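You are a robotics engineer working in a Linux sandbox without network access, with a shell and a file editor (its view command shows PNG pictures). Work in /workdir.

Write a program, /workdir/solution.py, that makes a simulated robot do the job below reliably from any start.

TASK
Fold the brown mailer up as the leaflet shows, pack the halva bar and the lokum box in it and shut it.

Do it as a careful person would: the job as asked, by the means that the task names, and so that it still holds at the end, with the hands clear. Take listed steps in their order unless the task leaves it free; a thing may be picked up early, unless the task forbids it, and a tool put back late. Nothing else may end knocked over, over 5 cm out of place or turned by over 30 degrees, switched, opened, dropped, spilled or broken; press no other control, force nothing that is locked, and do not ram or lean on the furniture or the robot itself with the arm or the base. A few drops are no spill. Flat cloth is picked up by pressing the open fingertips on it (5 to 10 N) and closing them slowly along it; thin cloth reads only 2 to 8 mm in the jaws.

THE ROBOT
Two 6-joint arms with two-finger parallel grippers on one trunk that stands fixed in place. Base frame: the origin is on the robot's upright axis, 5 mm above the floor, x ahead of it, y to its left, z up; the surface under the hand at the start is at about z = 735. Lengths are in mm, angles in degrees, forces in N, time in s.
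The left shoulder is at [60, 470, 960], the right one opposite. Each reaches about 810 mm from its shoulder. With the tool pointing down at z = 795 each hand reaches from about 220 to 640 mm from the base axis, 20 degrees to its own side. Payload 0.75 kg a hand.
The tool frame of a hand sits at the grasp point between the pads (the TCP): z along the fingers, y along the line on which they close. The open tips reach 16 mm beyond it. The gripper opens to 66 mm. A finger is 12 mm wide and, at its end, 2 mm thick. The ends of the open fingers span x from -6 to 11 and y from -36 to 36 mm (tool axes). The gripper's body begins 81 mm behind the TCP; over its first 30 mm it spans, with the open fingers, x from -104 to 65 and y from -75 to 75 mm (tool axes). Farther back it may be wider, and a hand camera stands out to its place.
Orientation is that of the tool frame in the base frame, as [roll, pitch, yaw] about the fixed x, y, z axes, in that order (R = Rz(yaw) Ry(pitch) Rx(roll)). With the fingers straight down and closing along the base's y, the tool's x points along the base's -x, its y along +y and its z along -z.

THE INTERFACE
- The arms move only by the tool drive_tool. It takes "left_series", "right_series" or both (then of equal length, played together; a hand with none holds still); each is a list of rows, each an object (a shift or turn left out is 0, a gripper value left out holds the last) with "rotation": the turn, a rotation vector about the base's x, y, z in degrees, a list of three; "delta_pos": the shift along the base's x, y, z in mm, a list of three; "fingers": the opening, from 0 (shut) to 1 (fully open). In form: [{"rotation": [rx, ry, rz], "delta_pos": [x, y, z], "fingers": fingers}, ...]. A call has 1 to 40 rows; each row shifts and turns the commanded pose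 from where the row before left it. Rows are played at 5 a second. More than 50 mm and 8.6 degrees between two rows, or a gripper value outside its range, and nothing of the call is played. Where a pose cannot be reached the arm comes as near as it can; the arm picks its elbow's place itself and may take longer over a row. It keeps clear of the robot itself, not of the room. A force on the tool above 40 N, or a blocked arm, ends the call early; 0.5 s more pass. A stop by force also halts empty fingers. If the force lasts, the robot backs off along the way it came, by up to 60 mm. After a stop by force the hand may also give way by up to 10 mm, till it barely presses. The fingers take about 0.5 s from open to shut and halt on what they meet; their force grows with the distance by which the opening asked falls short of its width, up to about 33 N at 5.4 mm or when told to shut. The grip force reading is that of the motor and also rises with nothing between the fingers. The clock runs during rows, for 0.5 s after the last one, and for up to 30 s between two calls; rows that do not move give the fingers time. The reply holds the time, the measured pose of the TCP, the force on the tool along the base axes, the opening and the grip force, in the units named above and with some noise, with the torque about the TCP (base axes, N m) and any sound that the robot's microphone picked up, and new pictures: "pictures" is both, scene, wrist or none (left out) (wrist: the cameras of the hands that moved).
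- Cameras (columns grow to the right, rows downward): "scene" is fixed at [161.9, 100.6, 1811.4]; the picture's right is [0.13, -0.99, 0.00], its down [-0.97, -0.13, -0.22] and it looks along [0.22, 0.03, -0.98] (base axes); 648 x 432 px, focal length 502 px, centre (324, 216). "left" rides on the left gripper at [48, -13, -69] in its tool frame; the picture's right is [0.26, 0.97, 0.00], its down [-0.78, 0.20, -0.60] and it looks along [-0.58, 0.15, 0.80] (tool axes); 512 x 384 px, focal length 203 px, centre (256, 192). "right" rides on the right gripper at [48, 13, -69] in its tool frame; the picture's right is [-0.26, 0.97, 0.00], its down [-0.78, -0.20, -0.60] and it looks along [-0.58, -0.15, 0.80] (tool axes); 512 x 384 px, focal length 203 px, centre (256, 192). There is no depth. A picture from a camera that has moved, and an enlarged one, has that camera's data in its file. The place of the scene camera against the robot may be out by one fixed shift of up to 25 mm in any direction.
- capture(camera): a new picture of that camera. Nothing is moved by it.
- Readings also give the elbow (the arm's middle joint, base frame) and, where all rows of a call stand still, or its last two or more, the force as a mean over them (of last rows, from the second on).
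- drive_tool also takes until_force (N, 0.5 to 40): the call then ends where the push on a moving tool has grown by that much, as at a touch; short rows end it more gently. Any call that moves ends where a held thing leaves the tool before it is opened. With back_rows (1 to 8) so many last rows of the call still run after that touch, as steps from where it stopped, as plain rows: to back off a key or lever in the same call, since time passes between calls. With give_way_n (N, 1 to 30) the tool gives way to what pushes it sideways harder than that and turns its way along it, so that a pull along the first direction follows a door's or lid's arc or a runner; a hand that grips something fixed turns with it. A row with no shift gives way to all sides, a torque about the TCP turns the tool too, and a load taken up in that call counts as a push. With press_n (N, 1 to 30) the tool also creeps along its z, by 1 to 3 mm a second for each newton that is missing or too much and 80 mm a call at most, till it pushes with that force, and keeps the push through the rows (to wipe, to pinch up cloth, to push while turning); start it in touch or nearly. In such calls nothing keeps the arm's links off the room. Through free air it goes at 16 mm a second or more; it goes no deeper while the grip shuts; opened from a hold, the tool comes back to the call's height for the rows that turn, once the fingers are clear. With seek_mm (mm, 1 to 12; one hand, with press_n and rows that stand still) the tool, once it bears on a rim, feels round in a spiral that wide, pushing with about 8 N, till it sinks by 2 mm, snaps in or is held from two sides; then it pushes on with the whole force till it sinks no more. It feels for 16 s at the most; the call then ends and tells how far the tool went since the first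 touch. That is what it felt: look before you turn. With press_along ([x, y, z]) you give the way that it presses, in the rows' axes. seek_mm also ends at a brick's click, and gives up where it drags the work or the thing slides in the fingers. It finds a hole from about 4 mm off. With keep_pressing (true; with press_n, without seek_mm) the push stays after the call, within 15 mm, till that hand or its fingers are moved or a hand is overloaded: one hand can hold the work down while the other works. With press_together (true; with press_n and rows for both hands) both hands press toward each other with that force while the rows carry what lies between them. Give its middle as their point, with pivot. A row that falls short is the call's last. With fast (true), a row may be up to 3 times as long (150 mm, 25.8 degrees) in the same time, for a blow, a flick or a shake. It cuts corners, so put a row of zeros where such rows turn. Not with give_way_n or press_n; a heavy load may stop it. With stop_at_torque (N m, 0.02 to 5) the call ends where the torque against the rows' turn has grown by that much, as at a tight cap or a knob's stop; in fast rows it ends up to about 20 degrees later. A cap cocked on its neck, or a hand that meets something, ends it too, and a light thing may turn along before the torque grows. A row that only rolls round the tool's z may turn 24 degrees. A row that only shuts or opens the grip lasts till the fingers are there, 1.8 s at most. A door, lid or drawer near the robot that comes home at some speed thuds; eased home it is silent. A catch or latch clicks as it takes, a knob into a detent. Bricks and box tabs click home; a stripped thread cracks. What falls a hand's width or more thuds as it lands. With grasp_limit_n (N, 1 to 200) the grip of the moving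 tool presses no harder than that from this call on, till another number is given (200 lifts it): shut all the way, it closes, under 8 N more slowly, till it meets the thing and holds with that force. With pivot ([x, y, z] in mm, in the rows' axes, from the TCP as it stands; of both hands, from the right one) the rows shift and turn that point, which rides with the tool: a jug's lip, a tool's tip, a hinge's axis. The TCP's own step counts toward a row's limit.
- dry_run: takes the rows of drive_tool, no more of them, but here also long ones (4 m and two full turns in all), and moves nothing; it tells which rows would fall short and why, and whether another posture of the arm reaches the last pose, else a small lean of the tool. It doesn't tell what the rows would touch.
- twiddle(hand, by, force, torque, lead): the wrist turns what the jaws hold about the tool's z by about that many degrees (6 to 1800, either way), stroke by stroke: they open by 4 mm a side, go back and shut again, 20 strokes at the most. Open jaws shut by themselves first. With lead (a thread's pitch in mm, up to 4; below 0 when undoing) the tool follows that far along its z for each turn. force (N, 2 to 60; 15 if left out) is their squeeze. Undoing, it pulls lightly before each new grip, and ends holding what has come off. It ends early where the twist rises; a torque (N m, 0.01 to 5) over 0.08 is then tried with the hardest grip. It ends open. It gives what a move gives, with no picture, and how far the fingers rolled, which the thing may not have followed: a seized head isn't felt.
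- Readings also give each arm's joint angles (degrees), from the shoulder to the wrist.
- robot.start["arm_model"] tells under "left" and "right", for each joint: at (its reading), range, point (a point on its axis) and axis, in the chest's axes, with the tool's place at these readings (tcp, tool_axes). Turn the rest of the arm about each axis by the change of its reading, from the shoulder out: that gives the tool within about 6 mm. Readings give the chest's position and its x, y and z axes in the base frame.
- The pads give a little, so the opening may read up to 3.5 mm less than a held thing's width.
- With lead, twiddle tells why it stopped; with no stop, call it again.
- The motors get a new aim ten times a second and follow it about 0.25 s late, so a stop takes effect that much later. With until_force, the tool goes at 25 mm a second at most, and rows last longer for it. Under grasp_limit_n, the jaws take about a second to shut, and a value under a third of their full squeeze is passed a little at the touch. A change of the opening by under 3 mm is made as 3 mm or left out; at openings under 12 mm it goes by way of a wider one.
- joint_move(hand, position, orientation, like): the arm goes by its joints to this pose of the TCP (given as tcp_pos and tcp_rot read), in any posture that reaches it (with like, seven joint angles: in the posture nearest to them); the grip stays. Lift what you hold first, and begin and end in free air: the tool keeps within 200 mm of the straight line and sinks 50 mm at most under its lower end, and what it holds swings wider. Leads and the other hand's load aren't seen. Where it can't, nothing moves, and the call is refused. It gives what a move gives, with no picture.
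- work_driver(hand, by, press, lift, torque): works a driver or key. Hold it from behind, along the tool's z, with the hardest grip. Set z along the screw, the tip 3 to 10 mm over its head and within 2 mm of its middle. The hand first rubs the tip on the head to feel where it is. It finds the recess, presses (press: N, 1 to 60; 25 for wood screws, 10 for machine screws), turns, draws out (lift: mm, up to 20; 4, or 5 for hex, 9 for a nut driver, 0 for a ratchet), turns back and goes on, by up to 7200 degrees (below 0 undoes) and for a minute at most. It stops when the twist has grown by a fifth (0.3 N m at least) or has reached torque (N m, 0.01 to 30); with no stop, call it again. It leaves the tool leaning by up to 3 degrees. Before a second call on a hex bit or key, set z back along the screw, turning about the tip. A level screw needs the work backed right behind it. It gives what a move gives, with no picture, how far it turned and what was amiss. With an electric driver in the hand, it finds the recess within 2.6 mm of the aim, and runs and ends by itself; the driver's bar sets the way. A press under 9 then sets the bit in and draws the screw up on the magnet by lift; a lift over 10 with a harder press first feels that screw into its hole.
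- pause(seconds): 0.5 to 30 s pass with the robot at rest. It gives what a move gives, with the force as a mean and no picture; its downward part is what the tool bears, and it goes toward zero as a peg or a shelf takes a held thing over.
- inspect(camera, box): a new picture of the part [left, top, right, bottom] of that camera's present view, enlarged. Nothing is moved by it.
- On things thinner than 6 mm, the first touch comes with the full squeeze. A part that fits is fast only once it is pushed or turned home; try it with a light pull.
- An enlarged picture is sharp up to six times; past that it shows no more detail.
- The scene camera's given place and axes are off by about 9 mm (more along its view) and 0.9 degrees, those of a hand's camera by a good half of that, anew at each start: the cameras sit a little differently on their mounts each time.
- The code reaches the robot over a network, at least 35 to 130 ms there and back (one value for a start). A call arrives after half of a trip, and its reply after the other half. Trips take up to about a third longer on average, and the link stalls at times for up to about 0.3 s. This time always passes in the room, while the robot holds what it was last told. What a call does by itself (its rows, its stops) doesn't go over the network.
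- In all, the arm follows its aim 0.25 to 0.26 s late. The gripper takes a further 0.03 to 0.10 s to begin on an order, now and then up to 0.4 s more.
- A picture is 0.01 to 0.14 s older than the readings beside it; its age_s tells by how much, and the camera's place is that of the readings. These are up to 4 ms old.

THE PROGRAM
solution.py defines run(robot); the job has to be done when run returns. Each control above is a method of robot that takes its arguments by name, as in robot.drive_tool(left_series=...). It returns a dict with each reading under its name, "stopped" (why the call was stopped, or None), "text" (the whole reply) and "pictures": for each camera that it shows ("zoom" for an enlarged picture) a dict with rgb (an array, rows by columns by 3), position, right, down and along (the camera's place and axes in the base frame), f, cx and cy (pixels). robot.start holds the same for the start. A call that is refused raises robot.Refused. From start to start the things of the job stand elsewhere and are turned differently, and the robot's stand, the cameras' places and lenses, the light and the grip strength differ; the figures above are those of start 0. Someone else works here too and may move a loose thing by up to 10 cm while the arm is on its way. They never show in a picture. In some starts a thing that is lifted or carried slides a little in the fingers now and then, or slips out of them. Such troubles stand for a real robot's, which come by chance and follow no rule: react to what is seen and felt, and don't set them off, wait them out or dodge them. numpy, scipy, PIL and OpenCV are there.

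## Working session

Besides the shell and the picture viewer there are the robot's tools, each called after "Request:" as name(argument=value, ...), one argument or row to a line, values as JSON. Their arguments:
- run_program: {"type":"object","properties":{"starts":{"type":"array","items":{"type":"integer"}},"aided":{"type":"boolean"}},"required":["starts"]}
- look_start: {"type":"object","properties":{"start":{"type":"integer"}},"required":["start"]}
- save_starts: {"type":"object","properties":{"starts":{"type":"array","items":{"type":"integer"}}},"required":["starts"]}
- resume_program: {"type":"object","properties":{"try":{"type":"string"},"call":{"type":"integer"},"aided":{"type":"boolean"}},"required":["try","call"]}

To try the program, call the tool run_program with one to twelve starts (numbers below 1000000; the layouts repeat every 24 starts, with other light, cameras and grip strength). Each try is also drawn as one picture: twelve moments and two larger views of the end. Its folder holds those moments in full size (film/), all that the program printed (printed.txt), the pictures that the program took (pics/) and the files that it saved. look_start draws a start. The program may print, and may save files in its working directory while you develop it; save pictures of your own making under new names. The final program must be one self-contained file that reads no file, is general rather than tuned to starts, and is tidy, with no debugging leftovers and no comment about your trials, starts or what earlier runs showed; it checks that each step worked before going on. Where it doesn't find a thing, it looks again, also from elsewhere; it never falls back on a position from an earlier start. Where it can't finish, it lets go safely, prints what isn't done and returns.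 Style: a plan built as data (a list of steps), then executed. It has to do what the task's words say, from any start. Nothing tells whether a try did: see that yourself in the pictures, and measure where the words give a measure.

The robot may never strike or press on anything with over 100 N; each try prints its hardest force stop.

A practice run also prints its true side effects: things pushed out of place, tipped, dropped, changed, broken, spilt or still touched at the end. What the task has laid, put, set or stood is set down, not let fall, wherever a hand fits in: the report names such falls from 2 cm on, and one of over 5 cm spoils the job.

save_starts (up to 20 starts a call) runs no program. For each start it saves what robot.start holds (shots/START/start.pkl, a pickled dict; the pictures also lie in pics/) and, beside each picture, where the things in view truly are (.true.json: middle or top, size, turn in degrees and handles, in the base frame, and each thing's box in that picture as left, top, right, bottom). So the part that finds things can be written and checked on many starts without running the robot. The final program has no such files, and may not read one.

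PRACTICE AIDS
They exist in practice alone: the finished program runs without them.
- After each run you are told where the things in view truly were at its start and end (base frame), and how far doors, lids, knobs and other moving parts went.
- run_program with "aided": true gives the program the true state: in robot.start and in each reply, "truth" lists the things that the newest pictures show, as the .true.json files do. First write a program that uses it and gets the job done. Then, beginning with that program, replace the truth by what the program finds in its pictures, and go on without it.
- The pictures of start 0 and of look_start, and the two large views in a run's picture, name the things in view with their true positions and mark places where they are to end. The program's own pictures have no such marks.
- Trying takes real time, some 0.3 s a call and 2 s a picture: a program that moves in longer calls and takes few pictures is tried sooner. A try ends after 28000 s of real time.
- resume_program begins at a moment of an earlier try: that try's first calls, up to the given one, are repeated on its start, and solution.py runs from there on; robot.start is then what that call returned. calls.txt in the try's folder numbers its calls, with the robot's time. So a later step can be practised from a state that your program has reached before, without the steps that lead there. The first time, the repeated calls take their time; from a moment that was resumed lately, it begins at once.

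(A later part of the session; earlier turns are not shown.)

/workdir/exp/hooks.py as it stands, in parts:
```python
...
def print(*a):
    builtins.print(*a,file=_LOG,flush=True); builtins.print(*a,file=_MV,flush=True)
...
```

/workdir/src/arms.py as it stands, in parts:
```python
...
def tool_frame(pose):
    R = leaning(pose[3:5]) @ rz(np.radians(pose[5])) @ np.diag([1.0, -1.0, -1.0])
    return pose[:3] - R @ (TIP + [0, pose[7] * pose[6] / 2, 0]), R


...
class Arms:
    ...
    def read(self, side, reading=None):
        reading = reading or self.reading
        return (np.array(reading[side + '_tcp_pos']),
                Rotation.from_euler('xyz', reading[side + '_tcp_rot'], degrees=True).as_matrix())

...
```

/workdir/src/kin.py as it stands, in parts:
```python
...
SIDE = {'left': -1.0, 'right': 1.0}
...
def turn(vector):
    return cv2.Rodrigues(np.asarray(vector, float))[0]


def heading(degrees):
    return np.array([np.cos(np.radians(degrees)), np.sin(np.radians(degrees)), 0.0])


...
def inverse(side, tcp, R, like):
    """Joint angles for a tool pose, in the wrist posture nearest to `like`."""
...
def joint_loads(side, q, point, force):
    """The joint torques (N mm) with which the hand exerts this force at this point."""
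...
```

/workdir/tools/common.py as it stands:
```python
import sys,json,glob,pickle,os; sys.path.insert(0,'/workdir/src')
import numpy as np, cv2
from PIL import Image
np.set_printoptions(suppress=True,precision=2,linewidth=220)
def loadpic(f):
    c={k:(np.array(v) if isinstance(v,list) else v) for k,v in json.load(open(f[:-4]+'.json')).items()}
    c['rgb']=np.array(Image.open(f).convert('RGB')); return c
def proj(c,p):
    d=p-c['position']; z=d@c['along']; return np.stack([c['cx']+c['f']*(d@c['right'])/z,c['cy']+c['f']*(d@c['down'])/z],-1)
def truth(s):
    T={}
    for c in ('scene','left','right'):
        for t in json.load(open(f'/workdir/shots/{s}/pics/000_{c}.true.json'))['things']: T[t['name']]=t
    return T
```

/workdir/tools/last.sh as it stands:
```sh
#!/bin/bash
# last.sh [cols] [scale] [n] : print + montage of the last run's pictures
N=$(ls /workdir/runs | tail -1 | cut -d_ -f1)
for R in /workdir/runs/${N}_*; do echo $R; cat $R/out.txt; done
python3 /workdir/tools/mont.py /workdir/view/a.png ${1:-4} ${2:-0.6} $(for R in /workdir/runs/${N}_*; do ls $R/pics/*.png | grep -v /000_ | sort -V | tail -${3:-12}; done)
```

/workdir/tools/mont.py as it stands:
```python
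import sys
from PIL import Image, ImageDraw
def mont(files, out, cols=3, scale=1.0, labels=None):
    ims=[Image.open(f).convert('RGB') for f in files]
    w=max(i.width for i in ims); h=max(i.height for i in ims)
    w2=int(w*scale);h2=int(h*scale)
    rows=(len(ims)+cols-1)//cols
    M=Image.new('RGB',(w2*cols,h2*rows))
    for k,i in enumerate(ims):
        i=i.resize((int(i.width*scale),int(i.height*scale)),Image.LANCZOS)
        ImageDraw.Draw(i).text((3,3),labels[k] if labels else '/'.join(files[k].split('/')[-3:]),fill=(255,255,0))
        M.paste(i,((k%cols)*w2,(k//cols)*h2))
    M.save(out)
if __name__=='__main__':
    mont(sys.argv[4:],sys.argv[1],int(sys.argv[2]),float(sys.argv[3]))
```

```bash
cd /workdir && tools/last.sh 3 0.7 3
```

```text
/workdir/runs/017_start16
== 2 lift (call 30, 109.8 s)
(0, 0, -16) [-1.   0.9 -0. ] [-2.   0.1 17.3] [ 0.   1.2  0.8  0.2 -0.4  0.5] [ 0.   5.8  2.   0.1 -0.5  0. ]
(0, 6, -16) [-1.2  1.2 -0.1] [-2.9 -5.2 17.6] [-1.5  1.1  0.9 -0.7 -0.7 -0.1] [-1.9  5.7  1.7 -0.6 -0.6 -0. ]
(0, -6, -16) [-0.8  0.7 -0.1] [-5.5  6.6 19.6] [ 1.5  1.1  1.   1.6 -0.6 -0.2] [ 2.4  5.8  0.7  0.9 -1.4  0.1]
(0, 0, -16) [-0.9  0.9 -0.1] [-5.2 -1.4 21.5] [ 0.1  1.1  1.  -0.2 -0.7 -0. ] [-0.5  6.6  1.2 -0.1 -1.2  0. ]
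(6, 0, -16) [-0.7  1.3 -0.2] [-13.5  -1.1  29.1] [ 0.1  0.9  0.1  0.1 -3.1 -0.1] [-0.4  7.5 -1.3 -0.1 -3.   0. ]
(-6, 0, -16) [-3.8  0.9  0.2] [8.8 0.9 9.2] [ 0.   1.3  1.9  0.2  1.1 -0.1] [ 0.3  5.3  5.6  0.2  1.8 -0. ]
(0, 0, -16) [-3.8  1.4  0. ] [-4.   0.1 22.9] [ 0.   1.1  1.   0.5 -1.5 -0.2] [ 0.   7.4  2.   0.1 -1.   0. ]
(0, 0, 0) [-3.9  1.4  0.2] [-9.7 -0.7 10.9] [ 0.1 -0.2  0.4  0.2 -1.4  0.1] [-0.3  1.8 -2.6 -0.1 -2.1  0. ]
      r [-29.4  48.6   2. ] e [ 0.6 -1.4  0.5] [0.5 0.1] F [-2.4 -3.8 19.9] w 0.0
      l [ -30.9 -126.1   -1.3] e [-0.9  0.9 -0.3] [ 0.  -0.1] F [ 0.  -1.6  2.8] w 40.0
      l [ -33.5 -118.    -1.2] e [-3.5  2.  -0.2] [ 1.  -0.9] F [  5.3 -19.1  15.9] w 41.8
56   TRUE edge [ 319.   49.  738. -170.]  
      l [ -34.8 -115.4    0.2] e [-4.8  3.6 -9.4] [ 1.2 -0.8] F [ 0.7 -9.5 -5.3] w 41.0
58   TRUE up [ 320.   47.  738. -170.]  front=1
      l [ -33.6 -112.2   25.6] e [ -3.6 -14.  -20.1] [-0.5  1.6] F [ -0.2 -13.1  -7.3] w 41.5
60   TRUE up [ 320.   46.  743. -170.] tilt5 front=11 back=5 LOu=1 ROu=1
      r [-29.1  52.2   2.4] e [0.9 2.2 0.9] [ 0.2 -0.7] F [-2.5 -1.  24.6] w 0.0
end 60 148.3
```

```bash
cd /workdir && cat > tools/fric.py <<'EOF'
from common import *
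for m in('kin','model','arms'): exec(open(f'/workdir/src/{m}.py').read())
np.set_printoptions(precision=2,floatmode='fixed',sign=' ')
for st in (16,0,3):
  L=pickle.load(open(f'runs/013_start{st}/log.pkl','rb'))
  for h in SIDE:
    E=[];T=[];S=[];qp=None
    for e in (L[0:10] if h=='left' else L[13:23]):
        r=e['r']; q=np.radians(np.delete(r[h+'_joint angles'],2)); p,R=e['cmd'][h]; qc=inverse(h,p-16*R[:,2],R,q)
        q=inverse(h,np.array(r[h+'_tcp_pos']),Rotation.from_euler('xyz',r[h+'_tcp_rot'],degrees=True).as_matrix(),q)
        t=joint_loads(h,q,np.array(r[h+'_tcp_pos']),-np.array(r[h+'_ft_force']))/1000
        E.append(np.degrees(qc-q));T.append(t)
        if st==16 and qp is not None: print(h[0],np.degrees(q-qp).round().astype(int),E[-1],t[:3],r[h+'_ft_torque'])
        qp=q
    E=np.array(E);T=np.array(T); E-=E.mean(0); T0=T-T.mean(0); k=(E*T0).sum(0)/(T0*T0).sum(0)
    print(st,h,'kp',57.3/k[:3],'fric',np.median(abs(T),0)[:3],'resid',(E-T0*k).std(0)[:3],E.std(0)[3:])
EOF
python3 tools/fric.py
```

```text
l [ 46  55 -59  -1   4  46] [ 0.21  1.37 -3.08  0.11  1.54  0.18] [ 0.14 -1.65 -4.21] [-0.1, 0.04, -0.07]
l [ -6 -12  28   0 -16  -6] [ 0.31 -0.41 -1.13 -0.17  1.06  0.21] [ 0.08  0.23  3.34] [0.09, 0.02, 0.08]
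l [-15  -8  29  87 -23 -91] [-0.10  0.78 -0.48 -0.79 -0.10  0.28] [-0.02  2.03  2.17] [0.12, 0.01, 0.08]
l [  21   26  -59 -102   61  100] [ 0.29  1.26 -2.38 -0.16  1.02  0.25] [ 1.12 -1.47 -4.15] [-0.11, 0.03, -0.05]
l [ 10 -17  37 -34 -48  41] [ 0.38 -0.52 -0.57  0.37  0.33  0.38] [-0.74 -0.74  2.31] [0.09, 0.05, 0.04]
l [-23   1  -8  67  27 -64] [-0.07  1.22 -1.96  0.06  0.73 -0.49] [-0.95 -0.61 -3.05] [0.04, -0.11, 0.08]
l [  6  -1   0 -17 -15 -76] [ 0.92 -1.18  0.51 -1.54 -1.44  1.23] [ 0.18  0.33  3.13] [0.06, 0.03, 0.11]
l [-13  -9  27  70 -26 -74] [ 0.60 -0.22  0.72  2.97 -2.04 -2.56] [ 0.56  0.55  2.11] [0.1, -0.05, 0.09]
l [ 10  12 -35 -72  31 -17] [ 0.22 -0.28  0.21  0.36 -2.38 -0.93] [ 0.35 -0.93 -3.49] [-0.1, 0.0, 0.13]
16 left kp [ 344.14 -267.69  204.11] fric [ 0.26  0.68  3.09] resid [ 0.27  0.83  0.98] [ 1.13  1.37  0.97]
r [ 45  54 -59  -1   5  45] [ 0.05  1.01 -1.70  0.14  0.65  0.10] [ 0.17 -0.71 -3.29] [0.09, 0.0, 0.08]
r [ -6 -13  29   0 -16  -6] [-0.46 -0.34 -0.41  0.13  0.09 -0.53] [-0.12 -0.26  2.69] [-0.13, -0.01, -0.03]
r [-15  -8  30  88 -24 -92] [-0.29  1.15 -0.68 -0.64  0.29  0.01] [-0.30  1.20  0.89] [-0.14, -0.07, -0.11]
r [  21   26  -60 -102   61  100] [ 0.30  1.17 -1.81  0.04  0.98  0.41] [ 0.92 -0.92 -3.31] [0.13, 0.08, 0.08]
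r [ 10 -17  37 -34 -47  42] [-0.05 -0.43 -0.72  0.83 -0.02 -0.42] [-0.73 -0.70  2.23] [-0.1, 0.03, -0.01]
r [-24   1  -9  67  27 -65] [-0.11  1.31 -1.50  0.17  0.42 -0.45] [-0.59 -0.30 -2.71] [0.0, -0.19, -0.05]
r [  6  -1   0 -17 -15 -76] [ 1.10 -0.95  0.77 -1.50 -1.78  1.28] [ 0.13 -0.15  2.60] [-0.07, 0.08, -0.12]
r [-12  -9  28  71 -27 -74] [ 0.28 -0.13  0.78  2.66 -1.95 -2.76] [ 0.03  0.10  1.34] [-0.12, -0.06, -0.05]
r [  9  12 -36 -72  32 -18] [ 0.33 -0.67  1.70  0.04 -3.73 -0.25] [ 0.33 -0.89 -3.33] [0.09, -0.09, -0.1]
16 right kp [ 120.85  313.19  283.26] fric [ 0.32  0.50  2.64] resid [ 0.39  0.83  1.15] [ 1.04  1.43  0.97]
0 left kp [  142.60  1128.78   282.20] fric [ 0.25  0.77  2.95] resid [ 0.32  0.74  0.85] [ 0.71  1.11  0.49]
0 right kp [ 109.10 -314.13  273.06] fric [ 0.43  0.57  2.50] resid [ 0.32  0.85  1.22] [ 1.14  1.64  0.88]
3 left kp [ 249.60  870.81  259.74] fric [ 0.51  0.74  2.88] resid [ 0.30  0.83  1.04] [ 0.89  1.20  0.77]
3 right kp [  412.43  5859.94   217.21] fric [ 0.23  0.68  2.82] resid [ 0.37  0.98  1.16] [ 1.19  1.53  0.98]
```

```bash
cd /workdir && cat > tools/fric.py <<'EOF'
from common import *
for m in('kin','model','arms'): exec(open(f'/workdir/src/{m}.py').read())
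np.set_printoptions(precision=2,floatmode='fixed',sign=' ')
posts=[((0,0,90),0,0,0),((0,-100,70),0,0,0),((0,-100,70),45,-90,0),((0,-100,70),30,90,0),((0,-60,70),35,180,0),((-40,-130,70),25,0,0),((0,-100,70),0,0,90),((0,-100,70),40,-90,90),((40,-100,70),0,0,180)]
for st in (16,0,3):
  L=pickle.load(open(f'runs/013_start{st}/log.pkl','rb')); r0=pickle.load(open(f'shots/{st}/start.pkl','rb'))
  for h in SIDE:
    s=SIDE[h]; es=L[1:10] if h=='left' else L[14:23]; prev=np.r_[330,-400*s,930,0,0,180,0,0]; D=[]
    R0=Rotation.from_euler('xyz',r0[h+'_tcp_rot'],degrees=True).as_matrix()
    for e,(off,t,az,ro) in zip(es,posts):
        r=e['r']; q=np.radians(np.delete(r[h+'_joint angles'],2)); p,R=e['cmd'][h]
        cur=np.r_[p,t*heading(s*az)[:2],180+s*ro,0,0]
        v=np.degrees(inverse(h,*tool_frame(cur),q)-inverse(h,*tool_frame(cur*.9+prev*.1),q)); prev=cur
        q=inverse(h,np.array(r[h+'_tcp_pos']),Rotation.from_euler('xyz',r[h+'_tcp_rot'],degrees=True).as_matrix(),q)
        D.append((p-16*R[:,2],R,q,v,r))
    def E(x): return np.array([np.degrees(inverse(h,p+x[:3],R@turn(x[3:6]/57.3),q)-q) for p,R,q,v,r in D])
    V=np.array([d[3] for d in D])
    f=least_squares(lambda x:((E(x)-x[6:]*np.sign(V))*(abs(V)>.4)).ravel(),np.zeros(12),loss='soft_l1',f_scale=.1)
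    print(st,h,f.x,np.median(abs(f.fun[f.fun!=0])))
    if st==16 and h=='left':
        for e,d in zip(E(f.x),D): print(d[3].round(1),e,np.degrees(d[2][1:3]).round(),joint_loads(h,d[2],d[0],-np.array(d[4][h+'_ft_force']))[:3]/1000)
EOF
python3 tools/fric.py
```

```text
16 left [-0.23  1.52  7.50  1.04 -0.44 -0.22  0.25 -0.45  0.62  0.34  0.15  0.40] 0.15819418493694218
[  2.30   8.10 -12.90   0.00   4.80   2.30] [ 0.10 -0.37 -1.30  0.25  0.38  0.24] [ 44.00  65.00] [ 0.11 -1.62 -4.18]
[-0.70 -1.10  2.50  0.00 -1.40 -0.70] [ 0.11 -2.00  0.04  0.14  0.38  0.05] [ 31.00  93.00] [ 0.10  0.13  3.24]
[ -1.60   0.90   1.90  10.60   2.80 -11.60] [-0.44 -0.47  0.42  0.36  0.40 -0.50] [  23.00  122.00] [-0.02  2.05  2.18]
[ 1.40  5.80 -8.80 -3.00  9.80  0.50] [ 0.21 -0.68 -0.49 -0.10 -0.08  0.39] [ 49.00  63.00] [ 1.09 -1.47 -4.15]
[ 1.10 -0.70  3.00 -6.50 -3.30  7.30] [ 0.34 -2.08  0.76 -0.40 -0.44  0.96] [  32.00  100.00] [-0.71 -0.82  2.23]
[-2.10  1.90 -1.60  3.40  4.80 -3.10] [-0.36 -0.42 -0.76  0.48  0.23 -0.52] [ 33.00  92.00] [-0.96 -0.61 -3.05]
[ 0.80 -0.20  0.30 -2.30 -1.60 -7.00] [ 0.35 -2.01  0.32 -0.25 -0.15  0.20] [ 32.00  91.00] [ 0.21  0.25  3.05]
[ -1.40   0.40   2.00  11.10   1.20 -11.90] [-0.09 -1.12  0.45  0.75 -0.18 -0.39] [  23.00  119.00] [ 0.56  0.55  2.12]
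[ 0.80  2.20 -4.20 -3.20  5.00 -6.50] [ 0.26 -0.56 -0.90 -0.01  0.09 -0.50] [ 35.00  84.00] [ 0.32 -0.91 -3.47]
16 right [ 0.16  0.05 11.55 -1.08 -0.89  0.03  0.33 -0.81  0.39  0.20  0.21  0.24] 0.09533062878866153
0 left [-0.50  1.72  7.03  0.63 -0.84  0.00  0.29 -0.60  0.40  0.24  0.13  0.28] 0.07048118535637127
0 right [-0.65 -1.21 11.96 -1.17 -0.91  0.07  0.29 -0.66  0.34  0.35  0.06  0.42] 0.12500958747015872
3 left [ 0.48  1.08  9.27  0.83 -0.77 -0.05  0.23 -0.56  0.39  0.25  0.20  0.26] 0.085231107192203
3 right [-0.54 -1.86 11.21 -1.18 -0.74  0.15  0.18 -0.52  0.60  0.29  0.12  0.30] 0.1045303556940726
```

```bash
cd /workdir && ls -la . src exp tools runs && wc -l src/*.py exp/*.py tools/*
```

```text
.:
total 84
drwxr-xr-x 10 agent agent  4096 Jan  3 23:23 .
drwxr-xr-x 22 root  root   4096 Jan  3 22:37 ..
drwxr-xr-x  2 agent agent  4096 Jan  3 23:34 exp
drwxr-xr-x  2 agent agent  4096 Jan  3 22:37 pics
drwxr-xr-x 19 agent agent  4096 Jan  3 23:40 runs
drwxr-xr-x 26 agent agent  4096 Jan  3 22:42 shots
-rw-r--r--  1 agent agent 39020 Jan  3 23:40 solution.py
drwxr-xr-x  2 agent agent  4096 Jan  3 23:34 src
drwxr-xr-x  3 agent agent  4096 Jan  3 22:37 start0
drwxr-xr-x  2 agent agent  4096 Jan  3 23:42 tools
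drwxr-xr-x  2 agent agent  4096 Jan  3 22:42 view

exp:
total 44
drwxr-xr-x  2 agent agent 4096 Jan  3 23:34 .
drwxr-xr-x 10 agent agent 4096 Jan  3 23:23 ..
-rw-r--r--  1 agent agent 5034 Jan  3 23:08 dev.py
-rw-r--r--  1 agent agent 2889 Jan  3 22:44 e1.py
-rw-r--r--  1 agent agent  952 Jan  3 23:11 e2.py
-rw-r--r--  1 agent agent 1461 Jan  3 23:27 e3.py
-rw-r--r--  1 agent agent 4388 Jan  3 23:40 hooks.py
-rw-r--r--  1 agent agent 1806 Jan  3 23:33 kin_old.py
-rw-r--r--  1 agent agent 1401 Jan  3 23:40 x.py

runs:
total 76
drwxr-xr-x 19 agent agent 4096 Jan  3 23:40 .
drwxr-xr-x 10 agent agent 4096 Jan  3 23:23 ..
drwxr-xr-x  4 agent agent 4096 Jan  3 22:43 003_start5
drwxr-xr-x  4 agent agent 4096 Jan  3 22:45 004_start16
drwxr-xr-x  4 agent agent 4096 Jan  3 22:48 005_start16
drwxr-xr-x  4 agent agent 4096 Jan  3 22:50 006_start16
drwxr-xr-x  4 agent agent 4096 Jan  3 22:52 007_start16
drwxr-xr-x  4 agent agent 4096 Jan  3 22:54 008_start16
drwxr-xr-x  4 agent agent 4096 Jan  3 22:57 009_start16
drwxr-xr-x  4 agent agent 4096 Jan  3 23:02 010_start16
drwxr-xr-x  4 agent agent 4096 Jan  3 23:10 011_start16
drwxr-xr-x  4 agent agent 4096 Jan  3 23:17 012_start16
drwxr-xr-x  4 agent agent 4096 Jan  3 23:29 013_start0
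drwxr-xr-x  4 agent agent 4096 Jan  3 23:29 013_start16
drwxr-xr-x  4 agent agent 4096 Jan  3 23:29 013_start3
drwxr-xr-x  4 agent agent 4096 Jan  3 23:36 014_start16
drwxr-xr-x  4 agent agent 4096 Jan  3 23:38 015_start16
drwxr-xr-x  4 agent agent 4096 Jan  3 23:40 016_start16
drwxr-xr-x  4 agent agent 4096 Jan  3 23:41 017_start16

src:
total 48
drwxr-xr-x  2 agent agent  4096 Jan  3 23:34 .
drwxr-xr-x 10 agent agent  4096 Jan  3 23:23 ..
-rw-r--r--  1 agent agent  6664 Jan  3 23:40 arms.py
-rw-r--r--  1 agent agent  3723 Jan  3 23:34 job.py
-rw-r--r--  1 agent agent  3120 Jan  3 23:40 kin.py
-rw-r--r--  1 agent agent  3537 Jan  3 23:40 model.py
-rw-r--r--  1 agent agent   218 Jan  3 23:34 plan.py
-rw-r--r--  1 agent agent 14861 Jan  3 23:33 see.py

tools:
total 72
drwxr-xr-x  2 agent agent 4096 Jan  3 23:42 .
drwxr-xr-x 10 agent agent 4096 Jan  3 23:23 ..
-rw-r--r--  1 agent agent  900 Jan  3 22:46 an1.py
-rw-r--r--  1 agent agent 1198 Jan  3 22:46 an2.py
-rw-r--r--  1 agent agent 1646 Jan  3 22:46 an3.py
-rw-r--r--  1 agent agent  946 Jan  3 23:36 build.py
-rw-r--r--  1 agent agent 3545 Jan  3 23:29 cal1.py
-rw-r--r--  1 agent agent 1404 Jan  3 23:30 cal2.py
-rw-r--r--  1 agent agent  790 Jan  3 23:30 cal3.py
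-rw-r--r--  1 agent agent 2511 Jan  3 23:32 cal4.py
-rw-r--r--  1 agent agent  999 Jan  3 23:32 col.py
-rw-r--r--  1 agent agent  674 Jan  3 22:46 common.py
-rw-r--r--  1 agent agent 1608 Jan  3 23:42 fric.py
-rwxr-xr-x  1 agent agent  368 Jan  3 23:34 last.sh
-rw-r--r--  1 agent agent  703 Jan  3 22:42 mont.py
-rw-r--r--  1 agent agent  850 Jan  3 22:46 rect.py
-rw-r--r--  1 agent agent 1230 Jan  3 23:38 stiff.py
-rw-r--r--  1 agent agent  707 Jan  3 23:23 top.py
  140 src/arms.py
   78 src/job.py
   83 src/kin.py
   75 src/model.py
   12 src/plan.py
  282 src/see.py
   83 exp/dev.py
   51 exp/e1.py
   16 exp/e2.py
   22 exp/e3.py
   67 exp/hooks.py
   48 exp/kin_old.py
   20 exp/x.py
   16 tools/an1.py
   24 tools/an2.py
   32 tools/an3.py
   14 tools/build.py
   58 tools/cal1.py
   24 tools/cal2.py
   13 tools/cal3.py
   42 tools/cal4.py
   12 tools/col.py
   14 tools/common.py
   21 tools/fric.py
    5 tools/last.sh
   15 tools/mont.py
   17 tools/rect.py
   20 tools/stiff.py
   13 tools/top.py
 1317 total
```

```bash
cd /workdir && cat src/kin.py src/model.py src/arms.py
```

```text
"""Fold the brown mailer as the leaflet shows, pack the halva bar and the lokum box in it and shut it."""

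import cv2
import numpy as np
from scipy.ndimage import map_coordinates
from scipy.optimize import least_squares
from scipy.spatial.transform import Rotation

# ---------------------------------------------------------------- geometry and kinematics

SIDE = {'left': -1.0, 'right': 1.0}
OTHER = {'left': 'right', 'right': 'left'}
UP = np.array([0.0, 0.0, 1.0])
UPPER_ARM, FOREARM, HAND = np.array([60.0, 0.0, 300.0]), 300.0, 200.0
TIP = np.array([3.0, 0.0, 16.0])
OPEN = 66.0
STIFFNESS = 1000 * np.array([90.0, 250.0, 240.0, 26.0, 26.0, 15.0])  # N mm per radian


def ry(a):
    c, s = np.cos(a), np.sin(a)
    return np.array([[c, 0, s], [0, 1, 0], [-s, 0, c]])


def rz(a):
    c, s = np.cos(a), np.sin(a)
    return np.array([[c, -s, 0], [s, c, 0], [0, 0, 1]])


def turn(vector):
    return cv2.Rodrigues(np.asarray(vector, float))[0]


def heading(degrees):
    return np.array([np.cos(np.radians(degrees)), np.sin(np.radians(degrees)), 0.0])


def azimuth(vector):
    return np.degrees(np.arctan2(vector[1], vector[0]))


def wrap(degrees, about=0.0, period=360.0):
    return (degrees - about + period / 2) % period - period / 2 + about


def shoulder(side):
    return np.array([60.0, -470.0 * SIDE[side], 960.0])


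def forward(side, q):
    """TCP and tool axes at the six joint angles q (radians)."""
    s = SIDE[side]
    upper = rz(s * q[0]) @ ry(q[1])
    fore = upper @ ry(q[2])
    R = fore @ rz(s * q[3]) @ ry(q[4]) @ rz(s * q[5])
    return shoulder(side) + upper @ UPPER_ARM + fore[:, 2] * FOREARM + R[:, 2] * HAND, R


def inverse(side, tcp, R, like):
    """Joint angles for a tool pose, in the wrist posture nearest to `like`."""
    s, upper, crook = SIDE[side], np.linalg.norm(UPPER_ARM), np.arctan2(UPPER_ARM[0], UPPER_ARM[2])
    w = tcp - R[:, 2] * HAND - shoulder(side)
    swing = np.arctan2(w[1], w[0])
    bend = np.arccos(np.clip((w @ w - upper ** 2 - FOREARM ** 2) / (2 * upper * FOREARM), -1, 1))
    lean = (np.arctan2(np.hypot(w[0], w[1]), w[2])
            - np.arctan2(FOREARM * np.sin(bend), upper + FOREARM * np.cos(bend)))
    M = (rz(swing) @ ry(lean + bend)).T @ R
    a, b, c = np.arctan2(M[1, 2], M[0, 2]), np.arccos(np.clip(M[2, 2], -1, 1)), np.arctan2(M[2, 1], -M[2, 0])
    q = np.array([s * swing, lean - crook, bend + crook, s * a, b, s * c])
    flipped = np.r_[q[:3], q[3] - np.pi * np.sign(q[3]), -b, q[5] - np.pi * np.sign(q[5])]
    return min(q, flipped, key=lambda angles: np.abs(angles - like).sum())


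def joint_loads(side, q, point, force):
    """The joint torques (N mm) with which the hand exerts this force at this point."""
    s = SIDE[side]
    upper = rz(s * q[0]) @ ry(q[1])
    fore = upper @ ry(q[2])
    hand = fore @ rz(s * q[3]) @ ry(q[4])
    elbow = shoulder(side) + upper @ UPPER_ARM
    axes = np.array([s * UP, upper[:, 1], upper[:, 1], s * fore[:, 2], hand[:, 1], s * hand[:, 2]])
    pivots = np.array([shoulder(side)] * 2 + [elbow] + [elbow + fore[:, 2] * FOREARM] * 3)
    return (axes * np.cross(point - pivots, force)).sum(1)

# ---------------------------------------------------------------- the mailer
# Mailer frame: origin in the middle of the floor panel, x to the right, y toward the lid, z up.

CARD = 3.0


def mailer_panels():
    """Name -> (parent, point on the hinge, direction away from the parent, outline), all lying flat."""
    def both(half):
        return half + [(-x, y) for x, y in reversed(half)]

    corner = [(60 + 22 * np.cos(a), 267.5 + 22 * np.sin(a)) for a in np.radians([0, 22.5, 45, 67.5, 90])]
    panels = {
        'floor': (None, (0, 0), (0, 1), both([(98.2, -59), (98.2, 59)])),
        'front': ('floor', (0, -59), (0, -1), both([(11, -120), (95, -120), (95, -59)])
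                  + [(-8, -112), (0, -109), (8, -112)]),
        'back': ('floor', (0, 59), (0, 1), both([(95, 59), (95, 120)])),
        'lid': ('back', (0, 120), (0, 1), both([(87, 120), (87, 234.5)])),
        'flap': ('lid', (0, 234.5), (0, 1), both([(82, 234.5)] + corner)),
    }
    ear = [(95, 62.3), (146, 62.3), (149.5, 66), (149.5, 102), (126, 116.3), (95, 118.3)]
    wing = [(87, 122.5), (95, 124), (107, 129.5), (119, 141), (130, 155), (139, 171), (139, 209.5), (87, 228)]
    for side, s in SIDE.items():
        for name, parent, hinge, outline in (
                ('front ear', 'front', 95, [(x, -y) for x, y in reversed(ear)]),
                ('back ear', 'back', 95, ear),
                ('wing', 'lid', 87, wing),
                ('outer', 'floor', 98.2, [(98.2, -60.4), (159.2, -60.4), (159.2, 60.4), (98.2, 60.4)]),
                ('top', side + ' outer', 159.2, [(159.2, -60.4), (166.2, -56), (166.2, 56), (159.2, 60.4)]),
                ('inner', side + ' top', 166.2, [(166.2, -56), (224, -53), (224, 53), (166.2, 56)])):
            panels[f'{side} {name}'] = (parent, (s * hinge, 0), (s, 0), [(s * x, y) for x, y in outline][::int(s)])
    return panels


PANELS = mailer_panels()


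def panel_frames(angles):
    """Name -> (R, t), which take a panel's flat points to where they are at these fold angles."""
    frames = {}
    for name, (parent, point, away, _) in PANELS.items():
        R, t = frames.get(parent, (np.eye(3), np.zeros(3)))
        point = np.array([*point, 0.0])
        fold = turn(np.radians(angles.get(name, 0.0)) * np.array([away[1], -away[0], 0.0]))
        frames[name] = R @ fold, t + R @ (point - fold @ point)
    return frames


class Mailer:
    """Where the mailer lies (x, y, z of its floor's middle, azimuth of its x axis) and how far it is folded."""

    def __init__(self, place, angles=None):
        self.place = np.array(place, float)
        self.angles = dict(angles or {})

    def __getitem__(self, name):
        return self.angles.get(name, 0.0)

    def to_base(self, points):
        return np.asarray(points, float) @ rz(np.radians(self.place[3])).T + self.place[:3]

    def from_base(self, points):
        return (np.asarray(points, float) - self.place[:3]) @ rz(np.radians(self.place[3]))

    def frames(self):
        """Rotations and shifts of all panels, from lying flat to the base frame."""
        R, t = map(np.array, zip(*panel_frames(self.angles).values()))
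        return rz(np.radians(self.place[3])) @ R, self.to_base(t)

    def pose(self, point, lean=0.0, toward=0.0, camera=-90.0, gap=0.0, finger=0.0, force=(0, 0, 0)):
        """A hand pose that is given in the mailer's frame."""
        yaw = self.place[3]
        return hand_pose(self.to_base(point), lean, toward + yaw, camera + yaw, gap, finger,
                         rz(np.radians(yaw)) @ force)


# ---------------------------------------------------------------- the arms

class Trouble(Exception):
    """A step did not go as planned."""


def hand_pose(point, lean=0.0, toward=0.0, camera=180.0, gap=0.0, finger=0.0, force=(0, 0, 0)):
    """A fingertip at `point`, the hand leaning from upright toward an azimuth, its camera on another.

    `finger` picks the tip that is meant: +1 or -1 along the tool's y, 0 for the middle between the two.
    `force` is what that tip is to exert; the soft joints are commanded that much farther.
    """
    return np.r_[point, lean * heading(toward)[:2], camera, gap, finger, force]


def shifted(pose, by=(0, 0, 0), gap=None, force=(0, 0, 0)):
    return np.r_[pose[:3] + by, pose[3:6], pose[6] if gap is None else gap, pose[7], force]


def leaning(lean):
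    return turn(np.radians([-lean[1], lean[0], 0.0]))


def tool_frame(pose):
    R = leaning(pose[3:5]) @ rz(np.radians(pose[5])) @ np.diag([1.0, -1.0, -1.0])
    return pose[:3] - R @ (TIP + [0, pose[7] * pose[6] / 2, 0]), R


def within_roll(side, pose):
    """The same pose with its camera azimuth counted inside the wrist's range."""
    pose = pose.copy()
    pose[5] = wrap(pose[5], azimuth(pose[:3] - shoulder(side)) + 180)
    return pose


def between(starts, paths, step):
    """Evenly spaced poses along the hands' paths, which pass their corners together, and the first leg's rows."""
    poses, counts = {side: [starts[side]] for side in paths}, []
    for k in range(max(map(len, paths.values()))):
        goals = {side: within_roll(side, path[min(k, len(path) - 1)]) for side, path in paths.items()}
        legs = [goals[side] - poses[side][-1] for side in paths]
        counts.append(1 + int(max(max(np.linalg.norm(leg[:3]) / step, np.linalg.norm(leg[3:6]) / 6.5,
                                      abs(leg[6]) / 23, np.linalg.norm(leg[8:]) / 4) for leg in legs)))
        for side in paths:
            poses[side] += list(np.linspace(poses[side][-1], goals[side], counts[-1] + 1)[1:])
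    return poses, counts[0]


class Arms:
    """Moves the hands to true poses; the joints' zero errors are allowed for once they are known."""

    def __init__(self, robot):
        self.robot = robot
        self.reading = robot.start
        self.zero = {side: np.zeros(6) for side in SIDE}
        self.aim = {side: self.where(side) for side in SIDE}
        self.command = {side: self.joints(side) for side in SIDE}

    def joints(self, side, reading=None):
        return np.radians(np.delete((reading or self.reading)[side + '_joint angles'], 2))

    def read(self, side, reading=None):
        reading = reading or self.reading
        return (np.array(reading[side + '_tcp_pos']),
                Rotation.from_euler('xyz', reading[side + '_tcp_rot'], degrees=True).as_matrix())

    def tool(self, side, reading=None):
        """The true TCP and tool axes."""
        q, (tcp, R) = self.joints(side, reading), self.read(side, reading)
        (p0, R0), (p1, R1) = forward(side, q), forward(side, q + self.zero[side])
        return tcp + p1 - p0, R1 @ R0.T @ R

    def where(self, side, finger=0.0):
        tcp, R = self.tool(side)
        gap = self.reading[side + '_width']
        lean = np.degrees(np.arccos(np.clip(-R[2, 2], -1, 1))) * heading(azimuth(-R[:, 2]))[:2]
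        tip = tcp + R @ (TIP + [0, finger * gap / 2, 0])
        return within_roll(side, np.r_[tip, lean, azimuth(leaning(lean).T @ R[:, 0]), gap, finger, 0, 0, 0])

    def tip(self, side):
        return self.where(side, self.aim[side][7])[:3]

    def force(self, side):
        return np.array(self.reading[side + '_ft_force'])

    def commands(self, side, poses):
        """The joint commands that bring the hand to these poses under their forces."""
        q, found = self.joints(side), []
        for pose in poses:
            q = inverse(side, *tool_frame(pose), like=q)
            found.append(q - self.zero[side] + joint_loads(side, q, pose[:3], pose[8:]) / STIFFNESS)
        return np.array(found)

    def move(self, paths, step=35.0, start='free', **options):
        """Lead the hands through their poses.

        'free' starts from where an unloaded hand is. 'onward' goes on from the last command, whatever the hand
        bears. 'firm' starts from where the hand is and keeps up the push that it has there.
        """
        paths = {side: np.atleast_2d(path) for side, path in paths.items()}
        starts = {side: self.aim[side] if start == 'onward'
                  else shifted(self.where(side, path[0][7]), gap=self.aim[side][6]) for side, path in paths.items()}
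        poses, first_leg = between(starts, paths, step)
        rows = {}
        for side in paths:
            commands = self.commands(side, poses[side])
            if start != 'free':
                fading = np.clip(1 - np.arange(len(commands)) / first_leg, 0, 1)[:, None]
                commands += (self.command[side] - commands[0]) * (1 if start == 'firm' else fading)
            frames = [forward(side, q) for q in commands]
            rows[side] = [(p1 - p0, np.degrees(Rotation.from_matrix(R1 @ R0.T).as_rotvec()), pose[6] / OPEN)
                          for (p0, R0), (p1, R1), pose in zip(frames, frames[1:], poses[side][1:])]
            self.aim[side], self.command[side] = poses[side][-1], commands[-1]
        self.play(rows, **options)

    def play(self, rows, **options):
        series = {side: [] for side in rows}
        for together in zip(*rows.values()):
            parts = 1 + int(max(max(np.linalg.norm(row[0]) / 49, np.linalg.norm(row[1]) / 8.5) for row in together))
            for side, (shift, rotation, fingers) in zip(rows, together):
                series[side] += parts * [{'delta_pos': (shift / parts).tolist(),
                                          'rotation': (rotation / parts).tolist(),
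                                          'fingers': float(np.clip(fingers, 0, 1))}]
        for first in range(0, max(map(len, series.values())), 40):
            self.reading = self.robot.drive_tool(
                **{side + '_series': series[side][first:first + 40] for side in rows}, **options)
            if self.reading['stopped']:
                raise Trouble(self.reading['stopped'])

    def settle(self, paths, within=1.5, **options):
        """Move through free air, then take out what the joints' friction has left over."""
        self.move(paths, **options)
        for _ in range(3):
            off = {side: self.aim[side] for side in paths
                   if np.linalg.norm(self.tip(side) - self.aim[side][:3]) > within}
            if not off:
                break
            self.move(off)
```

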